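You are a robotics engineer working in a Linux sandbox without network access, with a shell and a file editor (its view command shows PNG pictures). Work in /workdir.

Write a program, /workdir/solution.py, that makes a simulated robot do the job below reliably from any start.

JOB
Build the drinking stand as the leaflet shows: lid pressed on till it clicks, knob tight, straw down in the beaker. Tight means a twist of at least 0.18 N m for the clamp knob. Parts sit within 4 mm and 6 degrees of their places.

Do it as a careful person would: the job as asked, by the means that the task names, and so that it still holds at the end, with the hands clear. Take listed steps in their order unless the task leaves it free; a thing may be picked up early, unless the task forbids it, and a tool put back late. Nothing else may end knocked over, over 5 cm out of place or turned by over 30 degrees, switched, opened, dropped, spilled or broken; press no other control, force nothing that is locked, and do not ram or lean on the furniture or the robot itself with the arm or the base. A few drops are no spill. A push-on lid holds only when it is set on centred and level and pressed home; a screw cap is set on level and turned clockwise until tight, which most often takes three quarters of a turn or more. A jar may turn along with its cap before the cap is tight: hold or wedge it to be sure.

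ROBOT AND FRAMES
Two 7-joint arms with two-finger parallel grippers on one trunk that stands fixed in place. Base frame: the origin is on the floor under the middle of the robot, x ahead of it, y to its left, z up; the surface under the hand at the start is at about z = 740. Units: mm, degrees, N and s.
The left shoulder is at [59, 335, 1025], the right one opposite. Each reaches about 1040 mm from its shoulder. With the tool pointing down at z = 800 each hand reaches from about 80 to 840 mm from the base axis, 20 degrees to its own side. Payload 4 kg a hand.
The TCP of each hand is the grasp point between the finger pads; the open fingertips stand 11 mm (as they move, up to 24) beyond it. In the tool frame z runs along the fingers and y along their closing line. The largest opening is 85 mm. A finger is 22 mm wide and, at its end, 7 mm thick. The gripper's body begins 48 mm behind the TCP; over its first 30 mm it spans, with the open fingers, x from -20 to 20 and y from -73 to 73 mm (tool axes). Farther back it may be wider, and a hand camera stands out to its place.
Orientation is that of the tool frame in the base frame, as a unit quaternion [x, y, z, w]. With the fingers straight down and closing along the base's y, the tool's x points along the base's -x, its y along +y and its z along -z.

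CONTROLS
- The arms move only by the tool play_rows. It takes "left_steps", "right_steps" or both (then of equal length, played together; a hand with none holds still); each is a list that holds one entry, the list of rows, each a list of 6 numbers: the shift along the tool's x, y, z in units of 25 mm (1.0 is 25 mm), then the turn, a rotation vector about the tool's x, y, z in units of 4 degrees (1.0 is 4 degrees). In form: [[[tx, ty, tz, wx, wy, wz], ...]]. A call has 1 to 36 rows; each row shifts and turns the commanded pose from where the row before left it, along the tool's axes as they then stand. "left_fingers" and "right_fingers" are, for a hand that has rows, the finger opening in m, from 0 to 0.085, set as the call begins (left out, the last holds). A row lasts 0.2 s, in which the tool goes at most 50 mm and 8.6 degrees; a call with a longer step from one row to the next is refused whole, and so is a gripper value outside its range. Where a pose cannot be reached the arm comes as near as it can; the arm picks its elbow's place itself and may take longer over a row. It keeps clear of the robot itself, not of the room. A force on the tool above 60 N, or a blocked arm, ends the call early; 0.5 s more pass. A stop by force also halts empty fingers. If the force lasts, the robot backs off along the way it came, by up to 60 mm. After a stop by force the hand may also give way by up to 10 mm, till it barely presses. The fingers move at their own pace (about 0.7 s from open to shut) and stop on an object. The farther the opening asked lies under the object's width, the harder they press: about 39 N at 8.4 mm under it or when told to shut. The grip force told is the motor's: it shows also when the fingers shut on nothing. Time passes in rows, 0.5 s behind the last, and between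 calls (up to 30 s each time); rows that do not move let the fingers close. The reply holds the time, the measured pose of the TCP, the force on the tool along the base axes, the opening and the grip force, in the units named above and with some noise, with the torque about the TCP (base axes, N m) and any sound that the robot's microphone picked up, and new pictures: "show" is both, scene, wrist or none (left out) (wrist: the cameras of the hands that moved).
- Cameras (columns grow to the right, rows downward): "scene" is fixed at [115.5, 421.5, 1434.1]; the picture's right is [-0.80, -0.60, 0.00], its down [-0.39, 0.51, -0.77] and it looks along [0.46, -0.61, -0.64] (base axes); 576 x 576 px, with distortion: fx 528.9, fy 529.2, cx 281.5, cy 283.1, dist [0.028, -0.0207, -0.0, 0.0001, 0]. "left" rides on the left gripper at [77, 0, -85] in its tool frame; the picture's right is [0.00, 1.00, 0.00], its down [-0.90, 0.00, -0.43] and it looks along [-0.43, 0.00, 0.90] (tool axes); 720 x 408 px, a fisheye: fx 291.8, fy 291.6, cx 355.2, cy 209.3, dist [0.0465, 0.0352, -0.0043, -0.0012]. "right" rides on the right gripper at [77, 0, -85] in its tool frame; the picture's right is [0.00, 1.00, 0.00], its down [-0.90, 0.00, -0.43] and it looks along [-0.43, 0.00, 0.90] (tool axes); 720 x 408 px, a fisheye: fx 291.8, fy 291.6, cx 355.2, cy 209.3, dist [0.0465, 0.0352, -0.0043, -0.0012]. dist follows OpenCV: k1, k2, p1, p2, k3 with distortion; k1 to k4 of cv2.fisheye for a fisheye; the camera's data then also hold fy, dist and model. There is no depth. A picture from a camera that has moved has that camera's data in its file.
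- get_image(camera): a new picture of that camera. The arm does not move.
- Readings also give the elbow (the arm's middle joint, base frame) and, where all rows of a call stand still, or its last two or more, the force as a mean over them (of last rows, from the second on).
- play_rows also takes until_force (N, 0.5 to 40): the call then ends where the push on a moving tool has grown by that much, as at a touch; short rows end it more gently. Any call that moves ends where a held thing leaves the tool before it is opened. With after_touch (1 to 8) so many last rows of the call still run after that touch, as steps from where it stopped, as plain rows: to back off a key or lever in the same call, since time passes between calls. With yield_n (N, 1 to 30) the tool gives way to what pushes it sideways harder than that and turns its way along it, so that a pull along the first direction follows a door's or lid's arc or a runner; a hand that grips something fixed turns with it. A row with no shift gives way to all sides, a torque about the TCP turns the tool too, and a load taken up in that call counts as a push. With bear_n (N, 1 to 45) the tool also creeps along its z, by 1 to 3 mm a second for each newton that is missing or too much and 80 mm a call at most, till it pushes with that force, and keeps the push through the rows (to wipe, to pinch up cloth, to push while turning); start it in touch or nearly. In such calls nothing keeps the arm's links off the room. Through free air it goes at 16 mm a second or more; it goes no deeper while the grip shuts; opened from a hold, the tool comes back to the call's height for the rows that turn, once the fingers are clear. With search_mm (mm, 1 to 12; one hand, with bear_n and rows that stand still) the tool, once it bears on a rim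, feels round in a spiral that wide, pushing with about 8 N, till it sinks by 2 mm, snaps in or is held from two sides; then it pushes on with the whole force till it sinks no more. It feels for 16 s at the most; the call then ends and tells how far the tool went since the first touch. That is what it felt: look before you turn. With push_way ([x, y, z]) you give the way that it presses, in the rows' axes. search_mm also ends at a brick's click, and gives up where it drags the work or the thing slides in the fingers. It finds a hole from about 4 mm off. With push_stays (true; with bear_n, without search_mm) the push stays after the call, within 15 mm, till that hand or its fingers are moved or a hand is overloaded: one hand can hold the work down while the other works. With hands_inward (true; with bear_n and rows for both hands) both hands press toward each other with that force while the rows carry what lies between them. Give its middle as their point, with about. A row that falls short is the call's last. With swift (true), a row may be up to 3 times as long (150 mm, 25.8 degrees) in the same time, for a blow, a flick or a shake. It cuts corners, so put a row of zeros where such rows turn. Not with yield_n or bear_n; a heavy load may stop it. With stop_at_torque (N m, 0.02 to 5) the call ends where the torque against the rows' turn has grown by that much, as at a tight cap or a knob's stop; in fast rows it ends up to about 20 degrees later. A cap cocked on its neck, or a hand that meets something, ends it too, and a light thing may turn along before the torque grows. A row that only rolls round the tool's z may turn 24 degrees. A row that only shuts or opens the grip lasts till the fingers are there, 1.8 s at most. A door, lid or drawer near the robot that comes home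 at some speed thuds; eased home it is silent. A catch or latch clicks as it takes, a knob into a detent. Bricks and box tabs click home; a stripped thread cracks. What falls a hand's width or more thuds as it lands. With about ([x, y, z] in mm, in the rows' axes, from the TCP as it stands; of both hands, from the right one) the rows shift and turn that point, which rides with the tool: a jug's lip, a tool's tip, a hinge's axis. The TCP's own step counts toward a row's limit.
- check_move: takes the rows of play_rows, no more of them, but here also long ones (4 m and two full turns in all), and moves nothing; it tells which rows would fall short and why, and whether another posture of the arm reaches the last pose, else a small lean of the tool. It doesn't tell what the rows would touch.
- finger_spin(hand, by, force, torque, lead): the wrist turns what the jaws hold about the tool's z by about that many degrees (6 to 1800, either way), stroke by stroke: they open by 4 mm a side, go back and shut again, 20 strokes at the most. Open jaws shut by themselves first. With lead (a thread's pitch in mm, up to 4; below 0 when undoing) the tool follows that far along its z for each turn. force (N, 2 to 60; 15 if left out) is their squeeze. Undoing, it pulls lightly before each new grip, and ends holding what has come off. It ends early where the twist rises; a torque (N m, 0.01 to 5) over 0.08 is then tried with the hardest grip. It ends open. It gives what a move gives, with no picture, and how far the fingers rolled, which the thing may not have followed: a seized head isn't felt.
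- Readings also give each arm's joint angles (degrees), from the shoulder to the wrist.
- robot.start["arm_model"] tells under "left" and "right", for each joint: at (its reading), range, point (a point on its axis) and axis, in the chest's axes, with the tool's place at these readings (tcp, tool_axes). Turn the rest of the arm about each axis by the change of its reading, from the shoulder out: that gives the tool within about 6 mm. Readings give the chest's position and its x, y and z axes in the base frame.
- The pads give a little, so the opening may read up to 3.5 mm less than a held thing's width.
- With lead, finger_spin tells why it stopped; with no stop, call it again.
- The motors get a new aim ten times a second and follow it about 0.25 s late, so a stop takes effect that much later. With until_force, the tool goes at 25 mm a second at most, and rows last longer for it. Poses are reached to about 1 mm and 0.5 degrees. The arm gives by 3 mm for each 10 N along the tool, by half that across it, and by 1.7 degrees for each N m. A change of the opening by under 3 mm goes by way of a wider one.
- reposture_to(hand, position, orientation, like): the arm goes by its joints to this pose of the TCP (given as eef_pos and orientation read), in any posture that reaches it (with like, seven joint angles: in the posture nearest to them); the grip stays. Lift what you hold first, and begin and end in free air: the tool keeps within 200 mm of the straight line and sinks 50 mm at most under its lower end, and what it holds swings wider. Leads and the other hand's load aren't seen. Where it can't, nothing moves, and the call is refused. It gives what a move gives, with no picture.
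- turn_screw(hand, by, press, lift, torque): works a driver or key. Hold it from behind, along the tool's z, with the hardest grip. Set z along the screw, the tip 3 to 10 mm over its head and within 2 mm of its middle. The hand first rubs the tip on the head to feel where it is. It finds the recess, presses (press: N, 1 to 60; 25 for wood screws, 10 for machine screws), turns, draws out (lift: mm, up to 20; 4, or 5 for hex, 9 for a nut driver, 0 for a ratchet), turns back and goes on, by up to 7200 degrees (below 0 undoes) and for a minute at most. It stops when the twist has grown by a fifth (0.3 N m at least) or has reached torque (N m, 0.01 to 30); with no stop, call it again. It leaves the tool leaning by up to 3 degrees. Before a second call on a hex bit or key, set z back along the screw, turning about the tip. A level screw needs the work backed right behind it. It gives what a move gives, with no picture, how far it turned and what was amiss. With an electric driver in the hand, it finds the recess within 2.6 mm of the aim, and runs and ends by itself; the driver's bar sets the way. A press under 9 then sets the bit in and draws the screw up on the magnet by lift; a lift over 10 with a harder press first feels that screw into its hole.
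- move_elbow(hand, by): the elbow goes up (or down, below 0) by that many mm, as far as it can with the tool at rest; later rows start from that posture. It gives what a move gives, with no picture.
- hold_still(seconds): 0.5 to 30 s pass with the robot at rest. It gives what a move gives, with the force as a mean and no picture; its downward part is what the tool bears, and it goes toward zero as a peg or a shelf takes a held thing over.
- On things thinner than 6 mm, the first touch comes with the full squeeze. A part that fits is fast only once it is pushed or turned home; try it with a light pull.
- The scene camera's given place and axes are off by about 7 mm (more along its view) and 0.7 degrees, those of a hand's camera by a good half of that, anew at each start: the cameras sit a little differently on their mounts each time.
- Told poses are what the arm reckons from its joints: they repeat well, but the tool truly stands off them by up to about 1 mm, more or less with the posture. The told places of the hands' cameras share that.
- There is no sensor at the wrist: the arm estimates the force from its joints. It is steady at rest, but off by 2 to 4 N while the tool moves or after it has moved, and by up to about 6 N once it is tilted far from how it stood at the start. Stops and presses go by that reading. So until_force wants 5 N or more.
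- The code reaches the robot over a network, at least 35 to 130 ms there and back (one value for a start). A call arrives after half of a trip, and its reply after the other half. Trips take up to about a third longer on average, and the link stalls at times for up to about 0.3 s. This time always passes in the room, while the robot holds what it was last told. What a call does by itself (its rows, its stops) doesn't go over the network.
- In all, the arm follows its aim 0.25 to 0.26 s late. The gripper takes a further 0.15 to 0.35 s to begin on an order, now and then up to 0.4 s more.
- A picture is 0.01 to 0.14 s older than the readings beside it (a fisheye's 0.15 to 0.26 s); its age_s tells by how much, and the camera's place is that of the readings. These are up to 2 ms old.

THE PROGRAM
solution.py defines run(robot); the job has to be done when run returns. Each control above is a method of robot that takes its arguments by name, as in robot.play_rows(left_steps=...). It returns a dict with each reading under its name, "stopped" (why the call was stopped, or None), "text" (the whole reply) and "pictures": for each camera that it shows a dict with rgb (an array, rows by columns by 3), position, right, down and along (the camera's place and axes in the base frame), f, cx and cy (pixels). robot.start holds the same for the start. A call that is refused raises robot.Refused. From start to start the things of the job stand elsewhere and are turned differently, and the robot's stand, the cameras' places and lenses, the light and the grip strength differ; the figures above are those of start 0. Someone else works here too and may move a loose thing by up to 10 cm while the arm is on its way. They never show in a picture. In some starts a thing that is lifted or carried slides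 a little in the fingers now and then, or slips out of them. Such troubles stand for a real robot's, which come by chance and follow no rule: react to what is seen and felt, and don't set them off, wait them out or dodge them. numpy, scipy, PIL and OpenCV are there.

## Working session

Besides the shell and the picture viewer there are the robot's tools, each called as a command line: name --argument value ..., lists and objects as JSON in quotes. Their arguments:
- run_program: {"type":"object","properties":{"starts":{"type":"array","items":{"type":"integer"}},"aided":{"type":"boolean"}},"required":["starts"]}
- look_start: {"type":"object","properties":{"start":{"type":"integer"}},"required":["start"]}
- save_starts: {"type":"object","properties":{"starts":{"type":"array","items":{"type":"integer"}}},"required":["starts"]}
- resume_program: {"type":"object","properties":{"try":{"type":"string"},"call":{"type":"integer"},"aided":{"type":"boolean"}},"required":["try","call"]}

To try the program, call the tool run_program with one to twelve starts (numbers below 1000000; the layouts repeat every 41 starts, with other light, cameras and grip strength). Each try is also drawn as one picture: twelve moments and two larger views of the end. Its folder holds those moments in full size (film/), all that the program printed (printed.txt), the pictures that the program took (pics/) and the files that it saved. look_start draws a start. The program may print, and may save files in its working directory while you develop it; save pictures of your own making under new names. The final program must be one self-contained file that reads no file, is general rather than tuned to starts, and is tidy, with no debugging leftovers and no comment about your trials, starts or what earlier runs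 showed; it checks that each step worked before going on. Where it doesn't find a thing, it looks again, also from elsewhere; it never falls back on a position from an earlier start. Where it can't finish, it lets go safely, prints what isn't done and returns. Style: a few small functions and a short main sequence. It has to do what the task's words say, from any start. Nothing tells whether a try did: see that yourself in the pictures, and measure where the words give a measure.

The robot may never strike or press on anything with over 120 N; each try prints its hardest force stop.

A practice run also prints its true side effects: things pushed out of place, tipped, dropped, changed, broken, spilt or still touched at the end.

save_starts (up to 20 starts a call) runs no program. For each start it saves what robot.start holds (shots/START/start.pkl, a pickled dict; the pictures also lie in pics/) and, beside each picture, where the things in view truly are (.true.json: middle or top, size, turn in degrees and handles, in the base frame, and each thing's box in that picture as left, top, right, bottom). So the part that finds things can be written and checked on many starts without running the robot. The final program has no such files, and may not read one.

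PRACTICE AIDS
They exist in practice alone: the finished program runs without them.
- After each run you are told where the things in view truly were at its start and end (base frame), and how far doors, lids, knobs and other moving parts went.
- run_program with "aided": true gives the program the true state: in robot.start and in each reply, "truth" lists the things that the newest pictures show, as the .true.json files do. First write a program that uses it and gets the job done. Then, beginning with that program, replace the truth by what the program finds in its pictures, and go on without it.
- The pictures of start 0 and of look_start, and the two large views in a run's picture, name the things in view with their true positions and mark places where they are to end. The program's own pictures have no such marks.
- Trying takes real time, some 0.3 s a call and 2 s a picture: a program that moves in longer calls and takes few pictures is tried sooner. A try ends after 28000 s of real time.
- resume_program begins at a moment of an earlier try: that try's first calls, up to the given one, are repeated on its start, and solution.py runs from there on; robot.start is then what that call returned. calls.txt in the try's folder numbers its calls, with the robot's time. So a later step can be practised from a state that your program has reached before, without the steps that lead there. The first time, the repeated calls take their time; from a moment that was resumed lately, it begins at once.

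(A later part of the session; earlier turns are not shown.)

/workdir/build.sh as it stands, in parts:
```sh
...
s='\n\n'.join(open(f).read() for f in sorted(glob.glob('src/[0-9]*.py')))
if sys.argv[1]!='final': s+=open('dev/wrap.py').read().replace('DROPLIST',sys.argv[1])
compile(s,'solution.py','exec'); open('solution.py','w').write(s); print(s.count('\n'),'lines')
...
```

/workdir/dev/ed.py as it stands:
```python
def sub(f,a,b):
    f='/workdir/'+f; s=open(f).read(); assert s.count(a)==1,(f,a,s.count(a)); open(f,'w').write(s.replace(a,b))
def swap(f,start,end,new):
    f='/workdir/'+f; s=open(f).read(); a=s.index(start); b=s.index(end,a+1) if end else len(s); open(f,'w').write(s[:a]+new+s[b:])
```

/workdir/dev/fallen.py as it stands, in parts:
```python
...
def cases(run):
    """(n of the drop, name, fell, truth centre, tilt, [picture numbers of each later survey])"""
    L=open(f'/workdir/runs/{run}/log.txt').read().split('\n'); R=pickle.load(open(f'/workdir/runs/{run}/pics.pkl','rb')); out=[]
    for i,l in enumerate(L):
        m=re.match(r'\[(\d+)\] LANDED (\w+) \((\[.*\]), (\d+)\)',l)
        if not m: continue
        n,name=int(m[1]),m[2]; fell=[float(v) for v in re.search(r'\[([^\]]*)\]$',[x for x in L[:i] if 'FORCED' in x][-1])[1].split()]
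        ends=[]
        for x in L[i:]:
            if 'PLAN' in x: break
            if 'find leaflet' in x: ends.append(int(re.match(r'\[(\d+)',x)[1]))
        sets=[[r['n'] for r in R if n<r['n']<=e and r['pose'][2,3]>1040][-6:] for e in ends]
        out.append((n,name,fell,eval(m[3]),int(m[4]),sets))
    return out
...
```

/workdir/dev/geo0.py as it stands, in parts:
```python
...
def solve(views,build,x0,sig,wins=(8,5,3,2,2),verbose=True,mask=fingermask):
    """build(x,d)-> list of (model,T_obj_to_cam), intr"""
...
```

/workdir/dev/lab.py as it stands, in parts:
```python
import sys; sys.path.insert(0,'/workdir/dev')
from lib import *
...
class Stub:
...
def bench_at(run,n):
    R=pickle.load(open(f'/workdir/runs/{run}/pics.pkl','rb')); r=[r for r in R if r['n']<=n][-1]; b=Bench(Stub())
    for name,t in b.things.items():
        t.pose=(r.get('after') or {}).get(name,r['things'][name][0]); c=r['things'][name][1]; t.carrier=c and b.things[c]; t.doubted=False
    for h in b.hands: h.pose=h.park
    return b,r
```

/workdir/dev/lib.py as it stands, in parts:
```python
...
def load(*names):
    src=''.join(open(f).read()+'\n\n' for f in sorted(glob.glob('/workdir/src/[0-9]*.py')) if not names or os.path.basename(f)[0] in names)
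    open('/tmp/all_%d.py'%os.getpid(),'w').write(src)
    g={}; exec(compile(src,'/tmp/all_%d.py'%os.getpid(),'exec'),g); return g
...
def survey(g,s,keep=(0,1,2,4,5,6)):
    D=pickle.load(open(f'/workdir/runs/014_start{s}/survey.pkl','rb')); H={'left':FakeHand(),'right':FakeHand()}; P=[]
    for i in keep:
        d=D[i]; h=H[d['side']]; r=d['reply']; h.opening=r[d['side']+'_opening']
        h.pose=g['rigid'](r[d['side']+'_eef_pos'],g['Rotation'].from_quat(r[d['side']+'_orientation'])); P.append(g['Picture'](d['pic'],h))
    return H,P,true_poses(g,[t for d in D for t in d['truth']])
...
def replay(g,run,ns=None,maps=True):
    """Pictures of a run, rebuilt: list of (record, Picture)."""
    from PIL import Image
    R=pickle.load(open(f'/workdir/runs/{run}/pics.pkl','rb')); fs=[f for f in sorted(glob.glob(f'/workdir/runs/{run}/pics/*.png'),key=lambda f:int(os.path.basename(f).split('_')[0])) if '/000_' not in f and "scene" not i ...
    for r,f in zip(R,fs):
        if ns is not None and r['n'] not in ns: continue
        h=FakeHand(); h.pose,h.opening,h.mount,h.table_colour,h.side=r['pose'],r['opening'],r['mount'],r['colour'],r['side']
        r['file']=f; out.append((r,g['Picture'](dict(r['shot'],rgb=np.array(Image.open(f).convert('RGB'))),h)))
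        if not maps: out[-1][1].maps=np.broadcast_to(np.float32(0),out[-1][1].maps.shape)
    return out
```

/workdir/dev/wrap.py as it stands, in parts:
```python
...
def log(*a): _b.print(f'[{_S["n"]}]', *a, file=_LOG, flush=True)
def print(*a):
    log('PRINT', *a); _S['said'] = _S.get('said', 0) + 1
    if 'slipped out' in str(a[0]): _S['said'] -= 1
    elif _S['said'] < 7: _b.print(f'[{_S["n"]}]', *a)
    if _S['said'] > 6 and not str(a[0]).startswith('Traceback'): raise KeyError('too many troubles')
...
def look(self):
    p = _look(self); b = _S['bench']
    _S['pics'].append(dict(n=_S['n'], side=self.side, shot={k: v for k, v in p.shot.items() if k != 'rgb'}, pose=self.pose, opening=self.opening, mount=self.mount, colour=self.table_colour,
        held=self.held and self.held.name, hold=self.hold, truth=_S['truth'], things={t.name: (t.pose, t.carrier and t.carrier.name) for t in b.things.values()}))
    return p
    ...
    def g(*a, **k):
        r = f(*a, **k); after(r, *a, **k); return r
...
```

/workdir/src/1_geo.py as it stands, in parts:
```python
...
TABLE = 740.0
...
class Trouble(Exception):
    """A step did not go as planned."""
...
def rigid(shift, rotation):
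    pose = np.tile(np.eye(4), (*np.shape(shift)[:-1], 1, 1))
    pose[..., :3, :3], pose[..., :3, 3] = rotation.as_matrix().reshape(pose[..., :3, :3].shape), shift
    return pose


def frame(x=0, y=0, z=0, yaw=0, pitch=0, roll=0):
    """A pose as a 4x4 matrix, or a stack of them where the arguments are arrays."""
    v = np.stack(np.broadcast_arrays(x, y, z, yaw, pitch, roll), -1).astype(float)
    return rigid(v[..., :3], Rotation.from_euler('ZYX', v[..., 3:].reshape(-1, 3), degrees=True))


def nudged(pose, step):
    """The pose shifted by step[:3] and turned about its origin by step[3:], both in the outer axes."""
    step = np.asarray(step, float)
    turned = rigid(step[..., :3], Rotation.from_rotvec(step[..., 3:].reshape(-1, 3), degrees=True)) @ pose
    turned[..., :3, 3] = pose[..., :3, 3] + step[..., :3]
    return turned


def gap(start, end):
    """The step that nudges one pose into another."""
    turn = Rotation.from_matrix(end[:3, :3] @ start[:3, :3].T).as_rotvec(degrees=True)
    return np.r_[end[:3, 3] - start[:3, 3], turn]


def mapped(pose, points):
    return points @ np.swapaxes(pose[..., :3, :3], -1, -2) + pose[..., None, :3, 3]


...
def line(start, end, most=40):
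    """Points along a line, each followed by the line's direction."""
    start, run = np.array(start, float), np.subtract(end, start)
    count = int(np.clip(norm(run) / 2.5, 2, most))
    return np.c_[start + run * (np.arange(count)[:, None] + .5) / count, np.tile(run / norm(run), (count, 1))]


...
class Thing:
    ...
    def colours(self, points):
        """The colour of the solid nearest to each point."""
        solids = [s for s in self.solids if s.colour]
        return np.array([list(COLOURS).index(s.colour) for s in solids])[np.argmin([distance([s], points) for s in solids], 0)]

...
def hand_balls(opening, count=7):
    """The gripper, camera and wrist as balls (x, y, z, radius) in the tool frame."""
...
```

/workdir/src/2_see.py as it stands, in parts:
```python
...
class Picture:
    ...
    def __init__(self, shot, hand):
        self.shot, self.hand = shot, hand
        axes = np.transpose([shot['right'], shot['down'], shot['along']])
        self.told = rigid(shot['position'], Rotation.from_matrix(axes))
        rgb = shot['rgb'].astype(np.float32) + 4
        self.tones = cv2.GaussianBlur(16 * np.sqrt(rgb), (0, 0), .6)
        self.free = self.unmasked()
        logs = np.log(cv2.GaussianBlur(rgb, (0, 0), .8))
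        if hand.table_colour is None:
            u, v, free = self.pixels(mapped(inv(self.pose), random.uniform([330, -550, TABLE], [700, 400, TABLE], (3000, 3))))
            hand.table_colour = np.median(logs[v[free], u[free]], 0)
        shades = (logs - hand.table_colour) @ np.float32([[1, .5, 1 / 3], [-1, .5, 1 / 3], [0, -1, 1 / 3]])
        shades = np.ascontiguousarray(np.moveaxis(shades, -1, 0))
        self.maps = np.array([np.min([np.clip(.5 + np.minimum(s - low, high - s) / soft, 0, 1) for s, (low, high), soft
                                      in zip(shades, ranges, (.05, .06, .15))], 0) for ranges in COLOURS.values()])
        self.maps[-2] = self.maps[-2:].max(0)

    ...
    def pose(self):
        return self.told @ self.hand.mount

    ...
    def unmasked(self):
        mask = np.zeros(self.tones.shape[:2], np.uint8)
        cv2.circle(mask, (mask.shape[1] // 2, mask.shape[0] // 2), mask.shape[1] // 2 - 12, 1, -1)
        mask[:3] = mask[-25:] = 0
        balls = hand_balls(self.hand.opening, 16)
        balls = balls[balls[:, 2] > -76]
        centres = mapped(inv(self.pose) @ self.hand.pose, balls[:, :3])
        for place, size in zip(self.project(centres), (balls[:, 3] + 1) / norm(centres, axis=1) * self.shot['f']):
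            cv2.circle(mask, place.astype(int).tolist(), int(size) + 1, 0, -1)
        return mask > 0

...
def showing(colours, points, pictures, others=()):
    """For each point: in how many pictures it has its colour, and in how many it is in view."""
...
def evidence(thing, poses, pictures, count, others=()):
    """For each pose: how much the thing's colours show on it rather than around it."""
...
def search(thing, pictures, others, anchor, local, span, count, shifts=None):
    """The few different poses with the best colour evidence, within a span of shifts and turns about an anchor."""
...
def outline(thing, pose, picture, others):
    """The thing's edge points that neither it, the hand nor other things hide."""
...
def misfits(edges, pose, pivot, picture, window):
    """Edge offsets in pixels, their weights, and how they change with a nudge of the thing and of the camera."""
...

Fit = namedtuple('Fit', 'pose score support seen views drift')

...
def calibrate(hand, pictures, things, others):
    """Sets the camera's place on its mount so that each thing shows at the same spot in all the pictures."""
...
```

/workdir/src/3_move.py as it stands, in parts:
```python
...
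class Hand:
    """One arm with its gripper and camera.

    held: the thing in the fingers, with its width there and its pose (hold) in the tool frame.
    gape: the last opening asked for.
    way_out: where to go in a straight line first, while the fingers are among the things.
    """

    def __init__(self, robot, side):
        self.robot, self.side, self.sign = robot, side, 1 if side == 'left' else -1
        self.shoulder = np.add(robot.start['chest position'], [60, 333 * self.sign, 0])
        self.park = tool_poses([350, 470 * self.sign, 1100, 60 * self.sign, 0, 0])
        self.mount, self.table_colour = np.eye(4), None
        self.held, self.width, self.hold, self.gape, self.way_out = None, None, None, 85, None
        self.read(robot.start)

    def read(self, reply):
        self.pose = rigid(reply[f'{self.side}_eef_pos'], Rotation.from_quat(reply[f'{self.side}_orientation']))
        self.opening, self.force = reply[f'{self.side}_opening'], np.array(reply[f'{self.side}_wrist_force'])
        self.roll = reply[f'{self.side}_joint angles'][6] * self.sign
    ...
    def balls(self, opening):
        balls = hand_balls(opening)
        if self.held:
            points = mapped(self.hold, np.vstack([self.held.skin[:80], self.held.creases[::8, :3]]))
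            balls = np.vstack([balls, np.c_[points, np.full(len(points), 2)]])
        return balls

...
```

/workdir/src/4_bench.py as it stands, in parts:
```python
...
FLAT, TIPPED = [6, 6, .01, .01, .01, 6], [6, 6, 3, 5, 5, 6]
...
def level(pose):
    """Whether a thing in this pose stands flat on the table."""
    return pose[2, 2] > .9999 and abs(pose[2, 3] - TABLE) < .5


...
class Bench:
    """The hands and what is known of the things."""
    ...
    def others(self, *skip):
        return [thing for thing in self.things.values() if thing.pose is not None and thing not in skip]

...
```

```bash
cd /workdir; cat > /tmp/e.py <<'EOF'
import sys; sys.path.insert(0,'/workdir/dev')
from ed import *
G,S,M,B,P,A='src/1_geo.py','src/2_see.py','src/3_move.py','src/4_bench.py','src/5_plan.py','src/6_act.py'
sub(S,"""        self.shot, self.hand = shot, hand
        axes = np.transpose([shot['right'], shot['down'], shot['along']])
        self.told = rigid(shot['position'], Rotation.from_matrix(axes))
""","""        self.shot, self.hand, self.tool, self.opening = shot, hand, hand.pose, hand.opening
""")
sub(S,"return self.told @ self.hand.mount","return self.tool @ self.hand.camera @ self.hand.mount")
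sub(S,"balls = hand_balls(self.hand.opening, 16)","balls = hand_balls(self.opening, 16)")
sub(S,"mapped(inv(self.pose) @ self.hand.pose, balls[:, :3])","mapped(inv(self.pose) @ self.tool, balls[:, :3])")
sub(M,"""        self.read(robot.start)
""","""        self.read(robot.start)
        shot = robot.start['pictures'][side]
        axes = Rotation.from_matrix(np.transpose([shot['right'], shot['down'], shot['along']]))
        self.camera = inv(self.pose) @ rigid(shot['position'], axes)
""")
sub(M,"    held: the thing in the fingers,","    camera: its told pose in the tool frame. mount: how it truly sits off that pose.\n    held: the thing in the fingers,")
sub('dev/lib.py',"        r['file']=f;","        s=r['shot']; h.camera=np.linalg.inv(r['pose'])@g['rigid'](s['position'],g['Rotation'].from_matrix(np.transpose([s['right'],s['down'],s['along']]))) if r.get('camera') is None else r['camera']\n        r['file']=f;")
sub('dev/wrap.py',"mount=self.mount,","mount=self.mount, camera=self.camera,")
EOF
python3 /tmp/e.py
cat > dev/cal.py <<'EOF'
import sys; sys.path.insert(0,"/workdir/dev")
from lab import *
import re
NOM=Bench(Stub()).hands[0].camera.copy(); NOM[:3,3]=[77,0,-85]
RUNS=sorted({r.split('_')[1]:r for r in sorted(os.listdir('/workdir/runs')) if '017'<=r<'023'}.values())
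def first(run):
    """bench after the first survey, and each hand's calibration pictures (tour, low views)"""
    L=open(f'/workdir/runs/{run}/log.txt').read(); ends=[int(n) for n in re.findall(r'\[(\d+)\] mount',L)]
    R=pickle.load(open(f'/workdir/runs/{run}/pics.pkl','rb')); b,_=bench_at(run,ends[-1]); out={}
    for h in b.hands:
        rs=[r for r in R if r['side']==h.side and r['n']<=ends[-1]]; ns=[r['n'] for r in rs if r['n']<=ends[0] or r['pose'][2,3]<1040]
        P=[p for r,p in replay(g,run,ns)]; h.camera=NOM; h.old=rs[-1]['mount']; h.mount=np.eye(4); h.table_colour=P[0].hand.table_colour
        for p in P: p.hand=h
        out[h]=P
    return b,out
def marks(b): return [b.things[n] for n in ('block','base','ring','beaker','lid','guide')]
EOF
cat > /tmp/s.py <<'EOF'
import sys; sys.path.insert(0,"/workdir/dev")
from cal import *
def finger_edges(y,tip):
    E=[]
    for s in (-y,y):
        E+=[line((7,s,tip),(-7,s,tip)),line((-10.5,s,tip-4),(-10.5,s,tip-24)),line((11,s*1.04,tip),(11,s*1.13,tip),3),line((11,s*1.05,tip),(11,s*1.12,tip),3)]
    return np.vstack(E)
out=[]; store={}
for run in RUNS:
    b,PP=first(run)
    for h,P in PP.items():
        calibrate(h,P[:3],marks(b),b.others()); calibrate(h,P,marks(b),b.others()); store[run,h.side]=h.mount
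        E=finger_edges(42.5,8.3); step=np.zeros(6); prior=np.diag(np.array([5,5,5,.01,.01,.3])**-2.)
        for w in (8,6,4,3,2,2):
            o,wt,S=map(np.concatenate,zip(*[misfits(E,p.tool@nudged(np.eye(4),step),p.tool@frame(*step[:3]),p,w) for p in P])); S=S[:,:6]; ch=np.zeros(6)
            for _ in range(6):
                left=o-S@ch; T=S*(wt/(1+(4*left/w)**2))[:,None]; ch=np.linalg.solve(T.T@S+prior,T.T@o-prior@step)
            step+=ch
        out.append(np.r_[step[[0,1,2,5]],np.median(abs(left))])
        print(run,h.side[0],out[-1],flush=True)
out=np.array(out); print(out.mean(0),out.std(0),out[::2].mean(0),out[1::2].mean(0)); pickle.dump(store,open('/tmp/mounts.pkl','wb'))
EOF
time python3 /tmp/s.py | tail -15
```

```text
021_start11 l [ 0.36  0.24 -1.55 -0.09  0.18]
021_start11 r [-0.89 -0.25  1.33 -0.01  0.15]
021_start12 l [ 0.11  0.27 -1.22 -0.11  0.14]
021_start12 r [-0.06  0.33 -0.79 -0.03  0.11]
021_start9 l [-0.61  0.06  2.09  0.09  0.09]
021_start9 r [-0.    0.28 -1.26 -0.01  0.11]
022_start13 l [ 0.13  0.4  -2.39 -0.03  0.1 ]
022_start13 r [ 0.85 -0.68  0.46  0.02  0.12]
022_start14 l [ 0.27  0.33 -1.59 -0.09  0.12]
022_start14 r [ 0.42  0.38 -1.9   0.07  0.17]
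022_start15 l [ 0.   -0.13 -1.54  0.03  0.14]
022_start15 r [0.1  1.95 0.69 0.25 0.13]
022_start16 l [-0.41 -0.18 -1.69  0.06  0.14]
022_start16 r [ 0.38  0.27 -0.86  0.06  0.1 ]
[-0.1   0.33 -0.62 -0.01  0.14] [0.63 0.56 1.25 0.28 0.04] [-0.05  0.26 -0.81  0.    0.15] [-0.15  0.41 -0.42 -0.03  0.14]
real	1m33.240s
user	1m31.958s
sys	0m1.355s
```

```bash
cd /workdir; cat > /tmp/e.py <<'EOF'
import sys; sys.path.insert(0,'/workdir/dev')
from ed import *
G,S,M,B,P,A='src/1_geo.py','src/2_see.py','src/3_move.py','src/4_bench.py','src/5_plan.py','src/6_act.py'
swap(S,"Fit = namedtuple(",None,'''def align(sights, pose, anchor, sigma):
    """Moves edges onto those in the pictures; sigma tells how far they may shift and turn about the anchor frame.

    Returns the pose, the share of edge points that then fit, and how the result drifts with a nudge of the camera.
    """
    local, step, prior = inv(anchor) @ pose, np.zeros(6), np.diag(np.power(sigma, -2.0))
    for window in (6, 4, 3, 2, 2):
        pivot = anchor @ frame(*step[:3])
        offsets, weights, slopes = map(np.concatenate, zip(*[
            misfits(edges, pose, pivot, picture, window) for picture, edges in sights]))
        change = np.zeros(6)
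        for _ in range(6):
            left = offsets - slopes[:, :6] @ change
            trusted = slopes[:, :6] * (weights / (1 + (4 * left / window) ** 2))[:, None]
            normal = trusted.T @ slopes[:, :6] + prior
            change = np.linalg.solve(normal, trusted.T @ offsets - prior @ step)
        step += change
        pose = anchor @ nudged(np.eye(4), step) @ local
    support = (np.minimum(3 * weights, 1) * np.exp(-left ** 2)).sum() / (len(left) + 10)
    return pose, support, -np.linalg.solve(normal, trusted.T @ slopes[:, 6:])


Fit = namedtuple('Fit', 'pose score support seen views drift')


def refine(thing, pose, pictures, others, sigma, anchor=None):
    """Fits a thing to the pictures by its edges, and scores the fit by its edges and colours."""
    anchor = frame(*mapped(pose, thing.middle)[0]) if anchor is None else anchor
    sights = [(picture, outline(thing, pose, picture, others)) for picture in pictures]
    sights = [(picture, edges) for picture, edges in sights if len(edges) > 10]
    if not sights:
        return Fit(pose, 0, 0, 0, 0, None)
    pose, support, drift = align(sights, pose, anchor, sigma)
    score = support + evidence(thing, pose, pictures, 200, others)
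    views = sum(showing(0, mapped(pose, thing.skin), [picture])[1].mean() > .6 for picture, _ in sights)
    return Fit(pose, score, support, sum(len(edges) for _, edges in sights), views, drift)


def finger_error(picture):
    """How far the open fingertips show off their true place, and beside it how that drifts with a nudge of the camera."""
    edges = np.vstack([edge for y in (-42.5, 42.5) for edge in (
        line((7, y, 7.7), (-7, y, 7.7)), line((-10.6, y, 4), (-10.6, y, -16)),
        line((11, 1.04 * y, 7.7), (11, 1.13 * y, 7.7)), line((11, 1.12 * y, 7.7), (11, 1.05 * y, 7.7)))])
    pose = picture.tool
    for _ in range(2):
        pose, _, drift = align([(picture, edges)], pose, pose, [5, 5, 5, .01, .01, .2])
    return np.c_[(inv(picture.tool) @ pose)[:3, 3], drift[:3]]


def mark_errors(thing, pictures, others):
    """How far apart a thing shows in each two pictures, and beside it how that drifts with a nudge of the camera."""
    anchor, rest = frame(*mapped(thing.pose, thing.middle)[0, :2], TABLE), [other for other in others if other is not thing]
    fits = [refine(thing, search(thing, [picture], [], anchor, thing.rests[0], [25, 25, 0, 0, 0, 180], 2000)[0],
                   [picture], rest, [10, 10, .01, .01, .01, 10]) for picture in pictures]
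    places = [np.c_[mapped(fit.pose, thing.middle)[0, :2], fit.drift[:2]] for fit in fits if fit.score > 1 and fit.seen > 70]
    return [(a - b) / np.sqrt(len(places)) for a, b in combinations(places, 2)]


def adjust_mount(hand, errors):
    """Nudges the camera so that the errors become small, and returns what is left of them."""
    prior, step = np.diag(np.array([3, 3, 5, .5, .5, .5]) ** -2.0), np.zeros(6)
    for scale in (30, 10, 5, 3, 2, 1.5, 1.5):
        trusted = errors[:, 1:].T / (1 + (errors @ np.r_[1, step] / scale) ** 2)
        step = -np.linalg.solve(trusted @ errors[:, 1:] + prior, trusted @ errors[:, 0] + prior @ gap(np.eye(4), hand.mount))
    hand.mount = hand.mount @ nudged(np.eye(4), step)
    return np.c_[errors @ np.r_[1, step], errors[:, 1:]]


def calibrate(hand, pictures, things, others):
    """Sets the camera on its mount so that each thing shows at one spot in all pictures and the fingers at theirs."""
    errors = [error for thing in things for error in mark_errors(thing, pictures, others)]
    if len(errors) < 3:
        raise Trouble(f'the {hand.side} camera sees too little')
    errors = adjust_mount(hand, np.vstack(errors))
    adjust_mount(hand, np.vstack([errors, 5 * np.median([finger_error(picture) for picture in pictures], 0)]))
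''')
EOF
python3 /tmp/e.py
cat > /tmp/s.py <<'EOF'
import sys; sys.path.insert(0,"/workdir/dev")
from cal import *
old=pickle.load(open('/tmp/mounts.pkl','rb')); store={}; ALL={k:[] for k in ('orig','rigid','fing')}
for run in RUNS:
    b,PP=first(run); R=pickle.load(open(f'/workdir/runs/{run}/pics.pkl','rb'))
    for h,P in PP.items():
        calibrate(h,P[:3],marks(b),b.others()); m1=h.mount; calibrate(h,P,marks(b),b.others()); store[run,h.side]=h.mount
        fe=np.array([finger_error(p)[:,0] for p in P]); line_=f'{run} {h.side[0]} {gap(m1,h.mount)[:3]} fe {abs(fe).max(0)}'
        # error of things seen from near by, against the truth
        rs=[r for r in R if r['side']==h.side and 'after' in r and not r['held'] and r['pose'][2,3]<960][:14]; E={k:[] for k in ALL}
        for r,p in replay(g,run,[r['n'] for r in rs]):
            cam=p.hand.camera
            for name in ('ring','guide','spacer','knob','beaker','base','block'):
                t=b.things[name]; T=r['after'][name]
                if T is None or not level(T) or name not in r['truth'] or norm(mapped(T,t.middle)[0,:2]-r['pose'][:2,3])>120: continue
                for k,(c,m) in dict(orig=(cam,r['mount']),rigid=(NOM,old[run,h.side]),fing=(NOM,store[run,h.side])).items():
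                    p.hand.camera,p.hand.mount=c,m; f=refine(t,T,[p],[],FLAT)
                    if f.support>.4: E[k].append((mapped(f.pose,t.middle)[0]-r['truth'][name]['centre'])[:2].tolist()+[f.support])
        for k in E:
            e=np.array(E[k]).reshape(-1,3)
            if len(e)>3: ALL[k].append([*(e[:,:2].std(0)),*abs(e[:,:2].mean(0)),e[:,2].mean()])
        print(line_,flush=True)
for k in ALL: a=np.array(ALL[k]); print(k,'std xy, |mean| xy, support',np.round(a.mean(0),3).tolist(),a.max(0))
pickle.dump(store,open('/tmp/mounts2.pkl','wb'))
EOF
time python3 /tmp/s.py | tail -22
```

```text
020_start7 r [-0.07  0.02 -0.04] fe [1.25 0.62 1.49]
020_start8 l [-0.03 -0.04  0.04] fe [1.11 0.54 1.54]
020_start8 r [0.09 0.06 0.01] fe [0.05 0.07 0.23]
021_start10 l [ 0.05  0.04 -0.01] fe [0.05 0.17 3.15]
021_start10 r [-0.15 -0.06 -0.81] fe [1.76 0.38 2.1 ]
021_start11 l [ 0.51 -0.09 -0.09] fe [1.83 0.56 2.34]
021_start11 r [-0.07 -0.06 -0.01] fe [1.2  0.6  1.65]
021_start12 l [ 0.42 -1.79  2.97] fe [0.22 0.22 3.24]
021_start12 r [0.66 0.59 2.14] fe [0.05 0.03 0.14]
021_start9 l [ 0.33 -1.85  3.03] fe [0.15 0.06 3.48]
021_start9 r [ 0.01  0.01 -0.04] fe [1.36 0.75 1.66]
022_start13 l [ 0.27  0.   -0.08] fe [1.49 0.62 1.87]
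022_start13 r [ 0.13  0.   -0.03] fe [0.1  0.04 3.23]
022_start14 l [ 0.28 -1.63  2.77] fe [0.03 0.04 2.98]
022_start14 r [0.32 0.22 0.12] fe [0.13 0.13 3.73]
022_start15 l [0.02 0.03 0.  ] fe [0.08 0.06 0.12]
022_start15 r [ 0.81 -0.06  0.03] fe [0.13 0.19 0.21]
022_start16 l [-0.12 -1.68  2.95] fe [0.1  0.08 0.35]
022_start16 r [-0.18 -0.06  0.05] fe [1.2  0.61 3.22]
orig std xy, |mean| xy, support [0.436, 0.511, 0.432, 0.663, 0.668] [0.82 0.97 1.25 1.84 0.72]
rigid std xy, |mean| xy, support [0.518, 0.486, 0.312, 0.47, 0.659] [1.51 0.76 1.17 2.01 0.74]
fing std xy, |mean| xy, support [0.361, 0.457, 0.242, 0.295, 0.678] [0.74 0.89 0.58 1.05 0.75]
real	1m57.265s
user	1m55.200s
sys	0m1.381s
```

```bash
cd /workdir; cat > /tmp/e.py <<'EOF'
import sys; sys.path.insert(0,'/workdir/dev')
from ed import *
G,S,M,B,P,A='src/1_geo.py','src/2_see.py','src/3_move.py','src/4_bench.py','src/5_plan.py','src/6_act.py'
sub(S,"""    pose = picture.tool
    for _ in range(2):
        pose, _, drift = align([(picture, edges)], pose, pose, [5, 5, 5, .01, .01, .2])
""","""    starts = [picture.tool @ frame(*shift) for shift in product((-3, 0, 3), repeat=3)]
    fits = [align([(picture, edges)], start, start, [5, 5, 5, .01, .01, .2]) for start in starts]
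    pose, _, drift = max(fits, key=lambda fit: fit[1])
""")
EOF
python3 /tmp/e.py; time python3 /tmp/s.py | cut -c4- | paste - - 
```

```text
_start3 l [ 1.09 -0.44  0.69] fe [0.54 0.23 1.21]	_start3 r [ 0.18 -0.11  0.14] fe [0.15 0.09 0.26]
_start2 l [-0.06  0.44 -1.42] fe [0.28 0.1  1.67]	_start2 r [ 0.05 -0.04  0.04] fe [0.06 0.06 0.13]
_start4 l [ 0.09 -0.65  0.6 ] fe [0.24 0.06 0.73]	_start4 r [-0.01 -0.32  0.09] fe [0.92 0.61 1.53]
_start0 l [-0.18 -0.85  1.48] fe [0.11 0.05 1.78]	_start0 r [-0.31 -0.76  1.14] fe [0.18 0.11 1.37]
_start1 l [ 0.08 -0.2   0.11] fe [0.18 0.05 0.27]	_start1 r [-0.08  1.58 -2.77] fe [0.03 0.06 3.02]
_start5 l [ 0.29 -0.4   0.14] fe [0.23 0.19 0.4 ]	_start5 r [-0.13  1.47 -2.64] fe [0.1  0.06 2.83]
_start6 l [ 0.25 -0.16  0.02] fe [0.17 0.08 0.11]	_start6 r [ 0.19 -0.45  0.87] fe [0.12 0.11 1.07]
_start7 l [-0.17 -0.16  0.03] fe [0.17 0.03 0.15]	_start7 r [-0.02 -0.05  0.11] fe [0.05 0.03 0.18]
_start8 l [ 0.18 -0.22  0.01] fe [0.23 0.11 0.09]	_start8 r [ 0.09 -0.05  0.11] fe [0.15 0.08 0.18]
_start10 l [-0.13 -0.26  0.04] fe [0.26 0.14 0.17]	_start10 r [-0.21 -0.3   0.17] fe [2.02 0.2  0.39]
_start11 l [ 0.06 -0.44  0.11] fe [0.45 0.07 0.33]	_start11 r [-0.21  0.48 -0.97] fe [0.11 0.11 2.04]
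_start12 l [ 0.34 -0.79  0.99] fe [0.18 0.14 1.2 ]	_start12 r [ 0.11 -0.14  0.07] fe [0.1  0.04 0.17]
_start9 l [ 0.17 -0.62  0.31] fe [0.44 0.05 0.69]	_start9 r [ 0.19 -0.31  0.23] fe [0.18 0.03 0.36]
_start13 l [ 0.35 -0.25  0.08] fe [0.13 0.13 0.16]	_start13 r [-0.26  0.03 -0.15] fe [0.2  0.02 0.21]
_start14 l [ 0.28 -1.59  2.68] fe [0.05 0.03 2.92]	_start14 r [ 0.12  0.18 -0.01] fe [0.09 0.12 0.37]
_start15 l [-0.03 -0.18  0.04] fe [0.2  0.04 0.2 ]	_start15 r [ 0.54 -1.48  2.76] fe [0.1  0.07 3.15]
_start16 l [-0.33 -0.23  0.32] fe [0.07 0.04 0.36]	_start16 r [-0.2  -0.03  0.17] fe [0.04 0.04 3.  ]
g std xy, |mean| xy, support [0.436, 0.511, 0.432, 0.663, 0.668] [0.82 0.97 1.25 1.84 0.72]	id std xy, |mean| xy, support [0.518, 0.486, 0.312, 0.47, 0.659] [1.51 0.76 1.17 2.01 0.74]
g std xy, |mean| xy, support [0.623, 0.692, 0.253, 0.388, 0.608] [1.15 1.17 0.77 1.72 0.73]	
real	2m34.332s
user	2m32.519s
sys	0m1.338s
```

```bash
cd /workdir && ls && wc -l src/*.py && cat build.sh && cat src/1_geo.py
```

```text
build.sh
dev
log.txt
pics
runs
shots
solution.py
src
start0
tab.py
  239 src/1_geo.py
  245 src/2_see.py
  198 src/3_move.py
  199 src/4_bench.py
   94 src/5_plan.py
  173 src/6_act.py
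 1148 total
#!/bin/bash
cd /workdir; python3 - "$1" <<'P'
import glob,sys
s='\n\n'.join(open(f).read() for f in sorted(glob.glob('src/[0-9]*.py')))
if sys.argv[1]!='final': s+=open('dev/wrap.py').read().replace('DROPLIST',sys.argv[1])
compile(s,'solution.py','exec'); open('solution.py','w').write(s); print(s.count('\n'),'lines')
P
"""Builds the drinking stand with two arms and their hand cameras.

Each part is a small solid model. It is found by its colour, measured by fitting its edges to the pictures,
and moved with a grasp and a path that are checked against the other things. Units: mm, degrees, N.
"""
from collections import namedtuple
from functools import partial
from itertools import combinations, product

import cv2
import numpy as np
from numpy.linalg import inv, norm
from scipy.spatial.transform import Rotation

TABLE = 740.0
AREA = np.array([[230.0, -720.0], [860.0, 520.0]])
DOWN = np.diag([-1.0, 1.0, -1.0, 1.0])
random = np.random.default_rng(0)

# Ranges of log(red / green), log(yellow / blue) and log brightness, each relative to the table top.
# Steel mirrors the table or, as a glint, the ceiling.
COLOURS = {
    'teal': [(-3, -.3), (-1.3, -.17), (-2.5, .1)], 'green': [(-1.2, -.17), (-.1, .7), (-2.8, .1)],
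    'orange': [(.25, 2), (.3, 3), (-2.5, .2)], 'blue': [(-3, -.3), (-3, -.6), (-2.5, -.4)],
    'wood': [(.035, .24), (.09, .5), (-1.1, .3)], 'white': [(-.17, 0), (-.3, -.1), (-.4, 1)],
    'paper': [(-.13, 0), (-.24, -.08), (-.5, .4)], 'slate': [(-.22, 0), (-.45, -.14), (-2.5, -.35)],
    'black': [(-.2, .14), (-.4, .2), (-4, -.6)], 'steel': [(-.12, .13), (-.25, .25), (-.8, -.17)],
    'glint': [(-.2, .02), (-.45, -.1), (-.3, 1.2)]}


class Trouble(Exception):
    """A step did not go as planned."""


# ---------------------------------------------------------------- poses and shapes

def rigid(shift, rotation):
    pose = np.tile(np.eye(4), (*np.shape(shift)[:-1], 1, 1))
    pose[..., :3, :3], pose[..., :3, 3] = rotation.as_matrix().reshape(pose[..., :3, :3].shape), shift
    return pose


def frame(x=0, y=0, z=0, yaw=0, pitch=0, roll=0):
    """A pose as a 4x4 matrix, or a stack of them where the arguments are arrays."""
    v = np.stack(np.broadcast_arrays(x, y, z, yaw, pitch, roll), -1).astype(float)
    return rigid(v[..., :3], Rotation.from_euler('ZYX', v[..., 3:].reshape(-1, 3), degrees=True))


def nudged(pose, step):
    """The pose shifted by step[:3] and turned about its origin by step[3:], both in the outer axes."""
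    step = np.asarray(step, float)
    turned = rigid(step[..., :3], Rotation.from_rotvec(step[..., 3:].reshape(-1, 3), degrees=True)) @ pose
    turned[..., :3, 3] = pose[..., :3, 3] + step[..., :3]
    return turned


def gap(start, end):
    """The step that nudges one pose into another."""
    turn = Rotation.from_matrix(end[:3, :3] @ start[:3, :3].T).as_rotvec(degrees=True)
    return np.r_[end[:3, 3] - start[:3, 3], turn]


def mapped(pose, points):
    return points @ np.swapaxes(pose[..., :3, :3], -1, -2) + pose[..., None, :3, 3]


def heading(pose):
    return np.degrees(np.arctan2(pose[..., 1, 0], pose[..., 0, 0]))


# A box (half sizes a, b) or a cone (radii a, b) on the x axis; one without a colour is a hole.
Solid = namedtuple('Solid', 'round x a b low high colour')


def box(x, a, b, low, high, colour=None):
    return Solid(False, x, a, b, low, high, colour)


def cone(x, a, b, low, high, colour=None):
    return Solid(True, x, a, b, low, high, colour)


def outside(a, b):
    return np.hypot(np.maximum(a, 0), np.maximum(b, 0)) + np.minimum(np.maximum(a, b), 0)


def distance(solids, points):
    """Signed distance from points to a shape."""
    result = np.full(points.shape[:-1], np.inf)
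    for s in solids:
        x, y, z = points[..., 0] - s.x, points[..., 1], points[..., 2]
        if s.round:
            side = np.hypot(x, y) - np.interp(z, [s.low, s.high], [s.a, s.b])
        else:
            side = outside(abs(x) - s.a, abs(y) - s.b)
        ends = np.maximum(s.low - z, z - s.high)
        result = np.minimum(result, outside(side, ends)) if s.colour else np.maximum(result, -outside(side, ends - .6))
    return result


def line(start, end, most=40):
    """Points along a line, each followed by the line's direction."""
    start, run = np.array(start, float), np.subtract(end, start)
    count = int(np.clip(norm(run) / 2.5, 2, most))
    return np.c_[start + run * (np.arange(count)[:, None] + .5) / count, np.tile(run / norm(run), (count, 1))]


def rims(s):
    """The edges of a solid."""
    if s.round:
        t = np.linspace(0, 2 * np.pi, int(np.clip(2.5 * s.b, 12, 72)), endpoint=False)
        return [np.c_[s.x + r * np.cos(t), r * np.sin(t), 0 * t + z, -np.sin(t), np.cos(t), 0 * t]
                for r, z in ((s.a, s.low), (s.b, s.high))]
    corners = [(s.x - s.a, -s.b), (s.x + s.a, -s.b), (s.x + s.a, s.b), (s.x - s.a, s.b)]
    return [line((*corners[i], z0), (*corners[j], z1)) for i in range(4)
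            for j, z0, z1 in ((i - 1, s.low, s.low), (i - 1, s.high, s.high), (i, s.low, s.high))]


def flanks(s, eye):
    """The two lines where a cone's side turns away from the eye."""
    radius = s.a + (s.b - s.a) * (eye[2] - s.low) / (s.high - s.low)
    spread = np.arccos(np.clip(radius / np.hypot(eye[0] - s.x, eye[1]), -1, 1))
    return [line((s.x + s.a * np.cos(t), s.a * np.sin(t), s.low), (s.x + s.b * np.cos(t), s.b * np.sin(t), s.high))
            for t in np.arctan2(eye[1], eye[0] - s.x) + np.array([-spread, spread])]


class Thing:
    """A part or fixture: its shape, how it is gripped, where it belongs and where it is now.

    turns: how many ways it fits, turned about its z (0: round).
    rests: the pitches at which it can be on the table; the second is the halfway step from upside down.
    grips: (x, z, width, cost) of places to hold it. seat: its (x, z) on the base.
    entry: how far above the seat its way in begins. onto: what it is set on.
    """

    def __init__(self, name, solids, turns=1, rests=(0,), grips=(), seat=(0, 0), entry=0, onto=None):
        self.name, self.solids, self.turns, self.grips, self.entry, self.onto = name, solids, turns, grips, entry, onto
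        self.seat = frame(seat[0], 0, seat[1])
        self.pose, self.carrier, self.doubted, self.origin, self.fell = None, None, True, None, None
        self.bulk = [s._replace(low=-140) if s.colour == 'paper' else s for s in solids]
        edges = np.vstack([e for s in solids for e in rims(s)])
        self.creases = edges[abs(abs(self.filled(edges) - .5) - .28) < .19]
        low, high = edges[:, :3].min(0), edges[:, :3].max(0)
        self.middle, self.radius = (low + high) / 2, norm(high - low) / 2
        spread = 4 + self.radius / 30
        near = random.choice(self.creases[:, :3], 20000) + random.uniform(-1.3, 1.3, (20000, 3)) * np.minimum(spread, high - low)
        skins = [cloud[(abs(distance(solids, cloud) + 1.3) < .9) & (cloud[:, 2] > 3)][:200]
                 for cloud in (near, random.uniform(low, high, (20000, 3)))]
        self.skin = random.permutation(np.vstack(skins))
        self.halo = near[distance(solids, near) > 1.1 * spread][:200]
        self.rests = [frame(pitch=pitch) @ frame(*-self.middle) for pitch in rests]
        self.rests = [frame(z=-mapped(rest, edges[:, :3])[:, 2].min()) @ rest for rest in self.rests]

    def filled(self, edges):
        """The share of a small circle around each edge point that lies in the material."""
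        u = np.cross(edges[:, 3:], [.3, .5, .81])
        u /= norm(u, axis=1)[:, None]
        t = np.arange(16)[:, None, None] * np.pi / 8 + .1
        circle = edges[:, :3] + .25 * (np.cos(t) * u + np.sin(t) * np.cross(edges[:, 3:], u))
        return (distance(self.solids, circle) < 0).mean(0)

    def edges(self, eye):
        sides = np.vstack([np.zeros((0, 6))] + [e for s in self.solids if s.round and s.colour for e in flanks(s, eye)])
        return np.vstack([self.creases, sides[abs(self.filled(sides) - .4) < .3]])

    def colours(self, points):
        """The colour of the solid nearest to each point."""
        solids = [s for s in self.solids if s.colour]
        return np.array([list(COLOURS).index(s.colour) for s in solids])[np.argmin([distance([s], points) for s in solids], 0)]

    def lose(self, pose):
        """Notes that the thing has gone from this pose to somewhere unknown."""
        self.pose, self.carrier, self.doubted, self.fell = None, None, True, mapped(pose, self.middle)[0, :2]

    def turned_like(self, pose, like):
        """Of the poses in which the thing looks the same, the one nearest to another pose."""
        between = inv(pose) @ like
        turn = np.degrees(np.arctan2(between[1, 0] - between[0, 1], between[0, 0] + between[1, 1]))
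        return pose @ frame(yaw=np.round(turn * self.turns / 360) * 360 / self.turns if self.turns else turn)

    def righted(self, pose):
        """The pose, turned over if it is upside down and the thing looks the same either way up."""
        flip = pose[2, 2] < 0 and self.name in ('ring', 'spacer', 'guide')
        return pose @ frame(z=2 * self.middle[2], roll=180) if flip else pose

    def apart(self, pose, other):
        """How far the thing's surface moves at most between two poses."""
        return norm(mapped(self.turned_like(pose, other), self.skin) - mapped(other, self.skin), axis=1).max()


def catalogue():
    """The fixtures, then the parts in the leaflet's order."""
    square_hole = box(0, 8.2, 8.2, 0, 16)
    return {thing.name: thing for thing in [
        Thing('leaflet', [box(0, 148, 210, 3, 6, 'paper')], rests=[-63]),
        Thing('block', [box(0, 65, 35, 0, 29.7, 'wood')], 2),
        Thing('base', [box(50.2, 84.5, 59.5, 0, 9.5, 'slate'), box(0, 14, 14, 9.5, 38, 'slate'),
                       cone(78, 32.8, 32.8, 9.5, 12, 'wood'), box(0, 9, 9, 13, 38)]),
        Thing('post', [box(0, 7.9, 7.9, 0, 161.4, 'steel'), box(0, 14, 14, 25, 30.6, 'steel'),
                       cone(0, 2.8, 2.8, 161.4, 172.4, 'steel')],
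              4, [92, 0], [(0, 126, 16, 0), (0, 138, 16, 2), (0, 100, 16, 1)], (0, 13), 25, 'base'),
        Thing('ring', [box(0, 14.1, 14.1, 0, 16, 'teal'), box(30, 16, 6, 0, 16, 'teal'),
                       cone(77.8, 34.1, 34.1, 0, 16, 'teal'), cone(77.8, 29.8, 29.8, 0, 16), square_hole],
              1, [0], [(22, 9, 12, 0), (26, 9, 12, 1), (29, 9, 12, 2), (33, 9, 12, 3)], (0, 44), 142, 'post'),
        Thing('spacer', [box(0, 12, 12, 0, 100, 'black'), box(0, 8.2, 8.2, 0, 100)],
              4, [0, 90], [(0, 81, 24, 0), (0, 70, 24, 1)], (0, 60), 126, 'post'),
        Thing('beaker', [cone(0, 24.8, 29.1, 0, 112, 'green'), cone(0, 22.8, 26.9, 4, 112)],
              0, [0, 88, 180], [(0, 92, 57, 0), (0, 25, 51, 25)], (78, 12), 48, 'base'),
        Thing('lid', [cone(0, 26.5, 26.5, 0, 7.5, 'white'), cone(0, 32.1, 32.1, 7.5, 10, 'white'),
                      cone(0, 10.7, 10.7, 10, 24.5, 'white'), cone(0, 4.2, 4.2, 0, 22), cone(0, 4.2, 6.5, 22, 24.5)],
              0, [0, 65, 146, 180], [(0, 19.5, 22, 0), (0, 8.7, 64, 30)], (78, 117), 8, 'beaker'),
        Thing('guide', [box(0, 14.2, 14.2, 0, 16, 'orange'), box(42, 28, 6, 1, 15, 'orange'),
                        cone(78, 10.7, 10.7, 0, 16, 'orange'), cone(78, 4.2, 4.2, 0, 13.5),
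                        cone(78, 4.2, 6.8, 13.5, 16), square_hole],
              1, [0], [(33, 9, 12, 0), (42, 9, 12, 1)], (0, 160), 26, 'post'),
        Thing('knob', [cone(0, 12, 12, 0, 12.5, 'black'), cone(0, 16.6, 16.6, 12.5, 24.5, 'black')],
              0, [0, 90, 180], [(0, 24, 34, 0), (0, 4, 24, 25), (0, 18.5, 34, 3)], (0, 182), 6, 'post'),
        Thing('straw', [cone(0, 3.5, 3.5, 0, 186, 'steel'), cone(0, 5.4, 5.4, 186, 207, 'blue'),
                        cone(0, 5.4, 4.2, 207, 223.5, 'blue'), cone(0, 2.7, 2.7, 220, 223.5)],
              0, [90], [(0, 208, 11, 0)], (78, 16), 160, 'guide')]}


def fingertips(opening):
    """How far the fingertips stand beyond the TCP."""
    return np.sqrt(57.15 ** 2 - (opening / 2 - 5.2) ** 2) - 32.4


def hand_balls(opening, count=7):
    """The gripper, camera and wrist as balls (x, y, z, radius) in the tool frame."""
    y, z = opening / 2, fingertips(opening)
    rods = [((x, y + 4, z - 4, 4), (x, y + 4, z - 36, 4)) for x in (-7, 0, 7)]
    rods += [((x, y + 7.5, z - 30, 7), (x, 12.7, -62, 7)) for x in (-12, 0, 12)]
    rods += [((x, y + 25, z - 36, 9), (x, 60, -72, 10)) for x in (-8, 8)]
    rods += [((x, y + 16, z - 36, 9), (x, 36, -68, 12)) for x in (-9, 9)]
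    rods += [((0, y + 12, z - 22, 9), (0, y + 22, z - 36, 9)), ((0, 0, -68, 20), (0, 45, -72, 20)),
             ((56, 0, -153, 22), (56, 30, -153, 22))]
    rods += [tuple(np.multiply(rod, [1, -1, 1, 1])) for rod in rods]
    rods += [((0, 0, -98, 38), (0, 0, -310, 50)), ((-40, 0, -102, 22), (80, 0, -100, 22))]
    return np.vstack([np.linspace(a, b, count) for a, b in rods])
```

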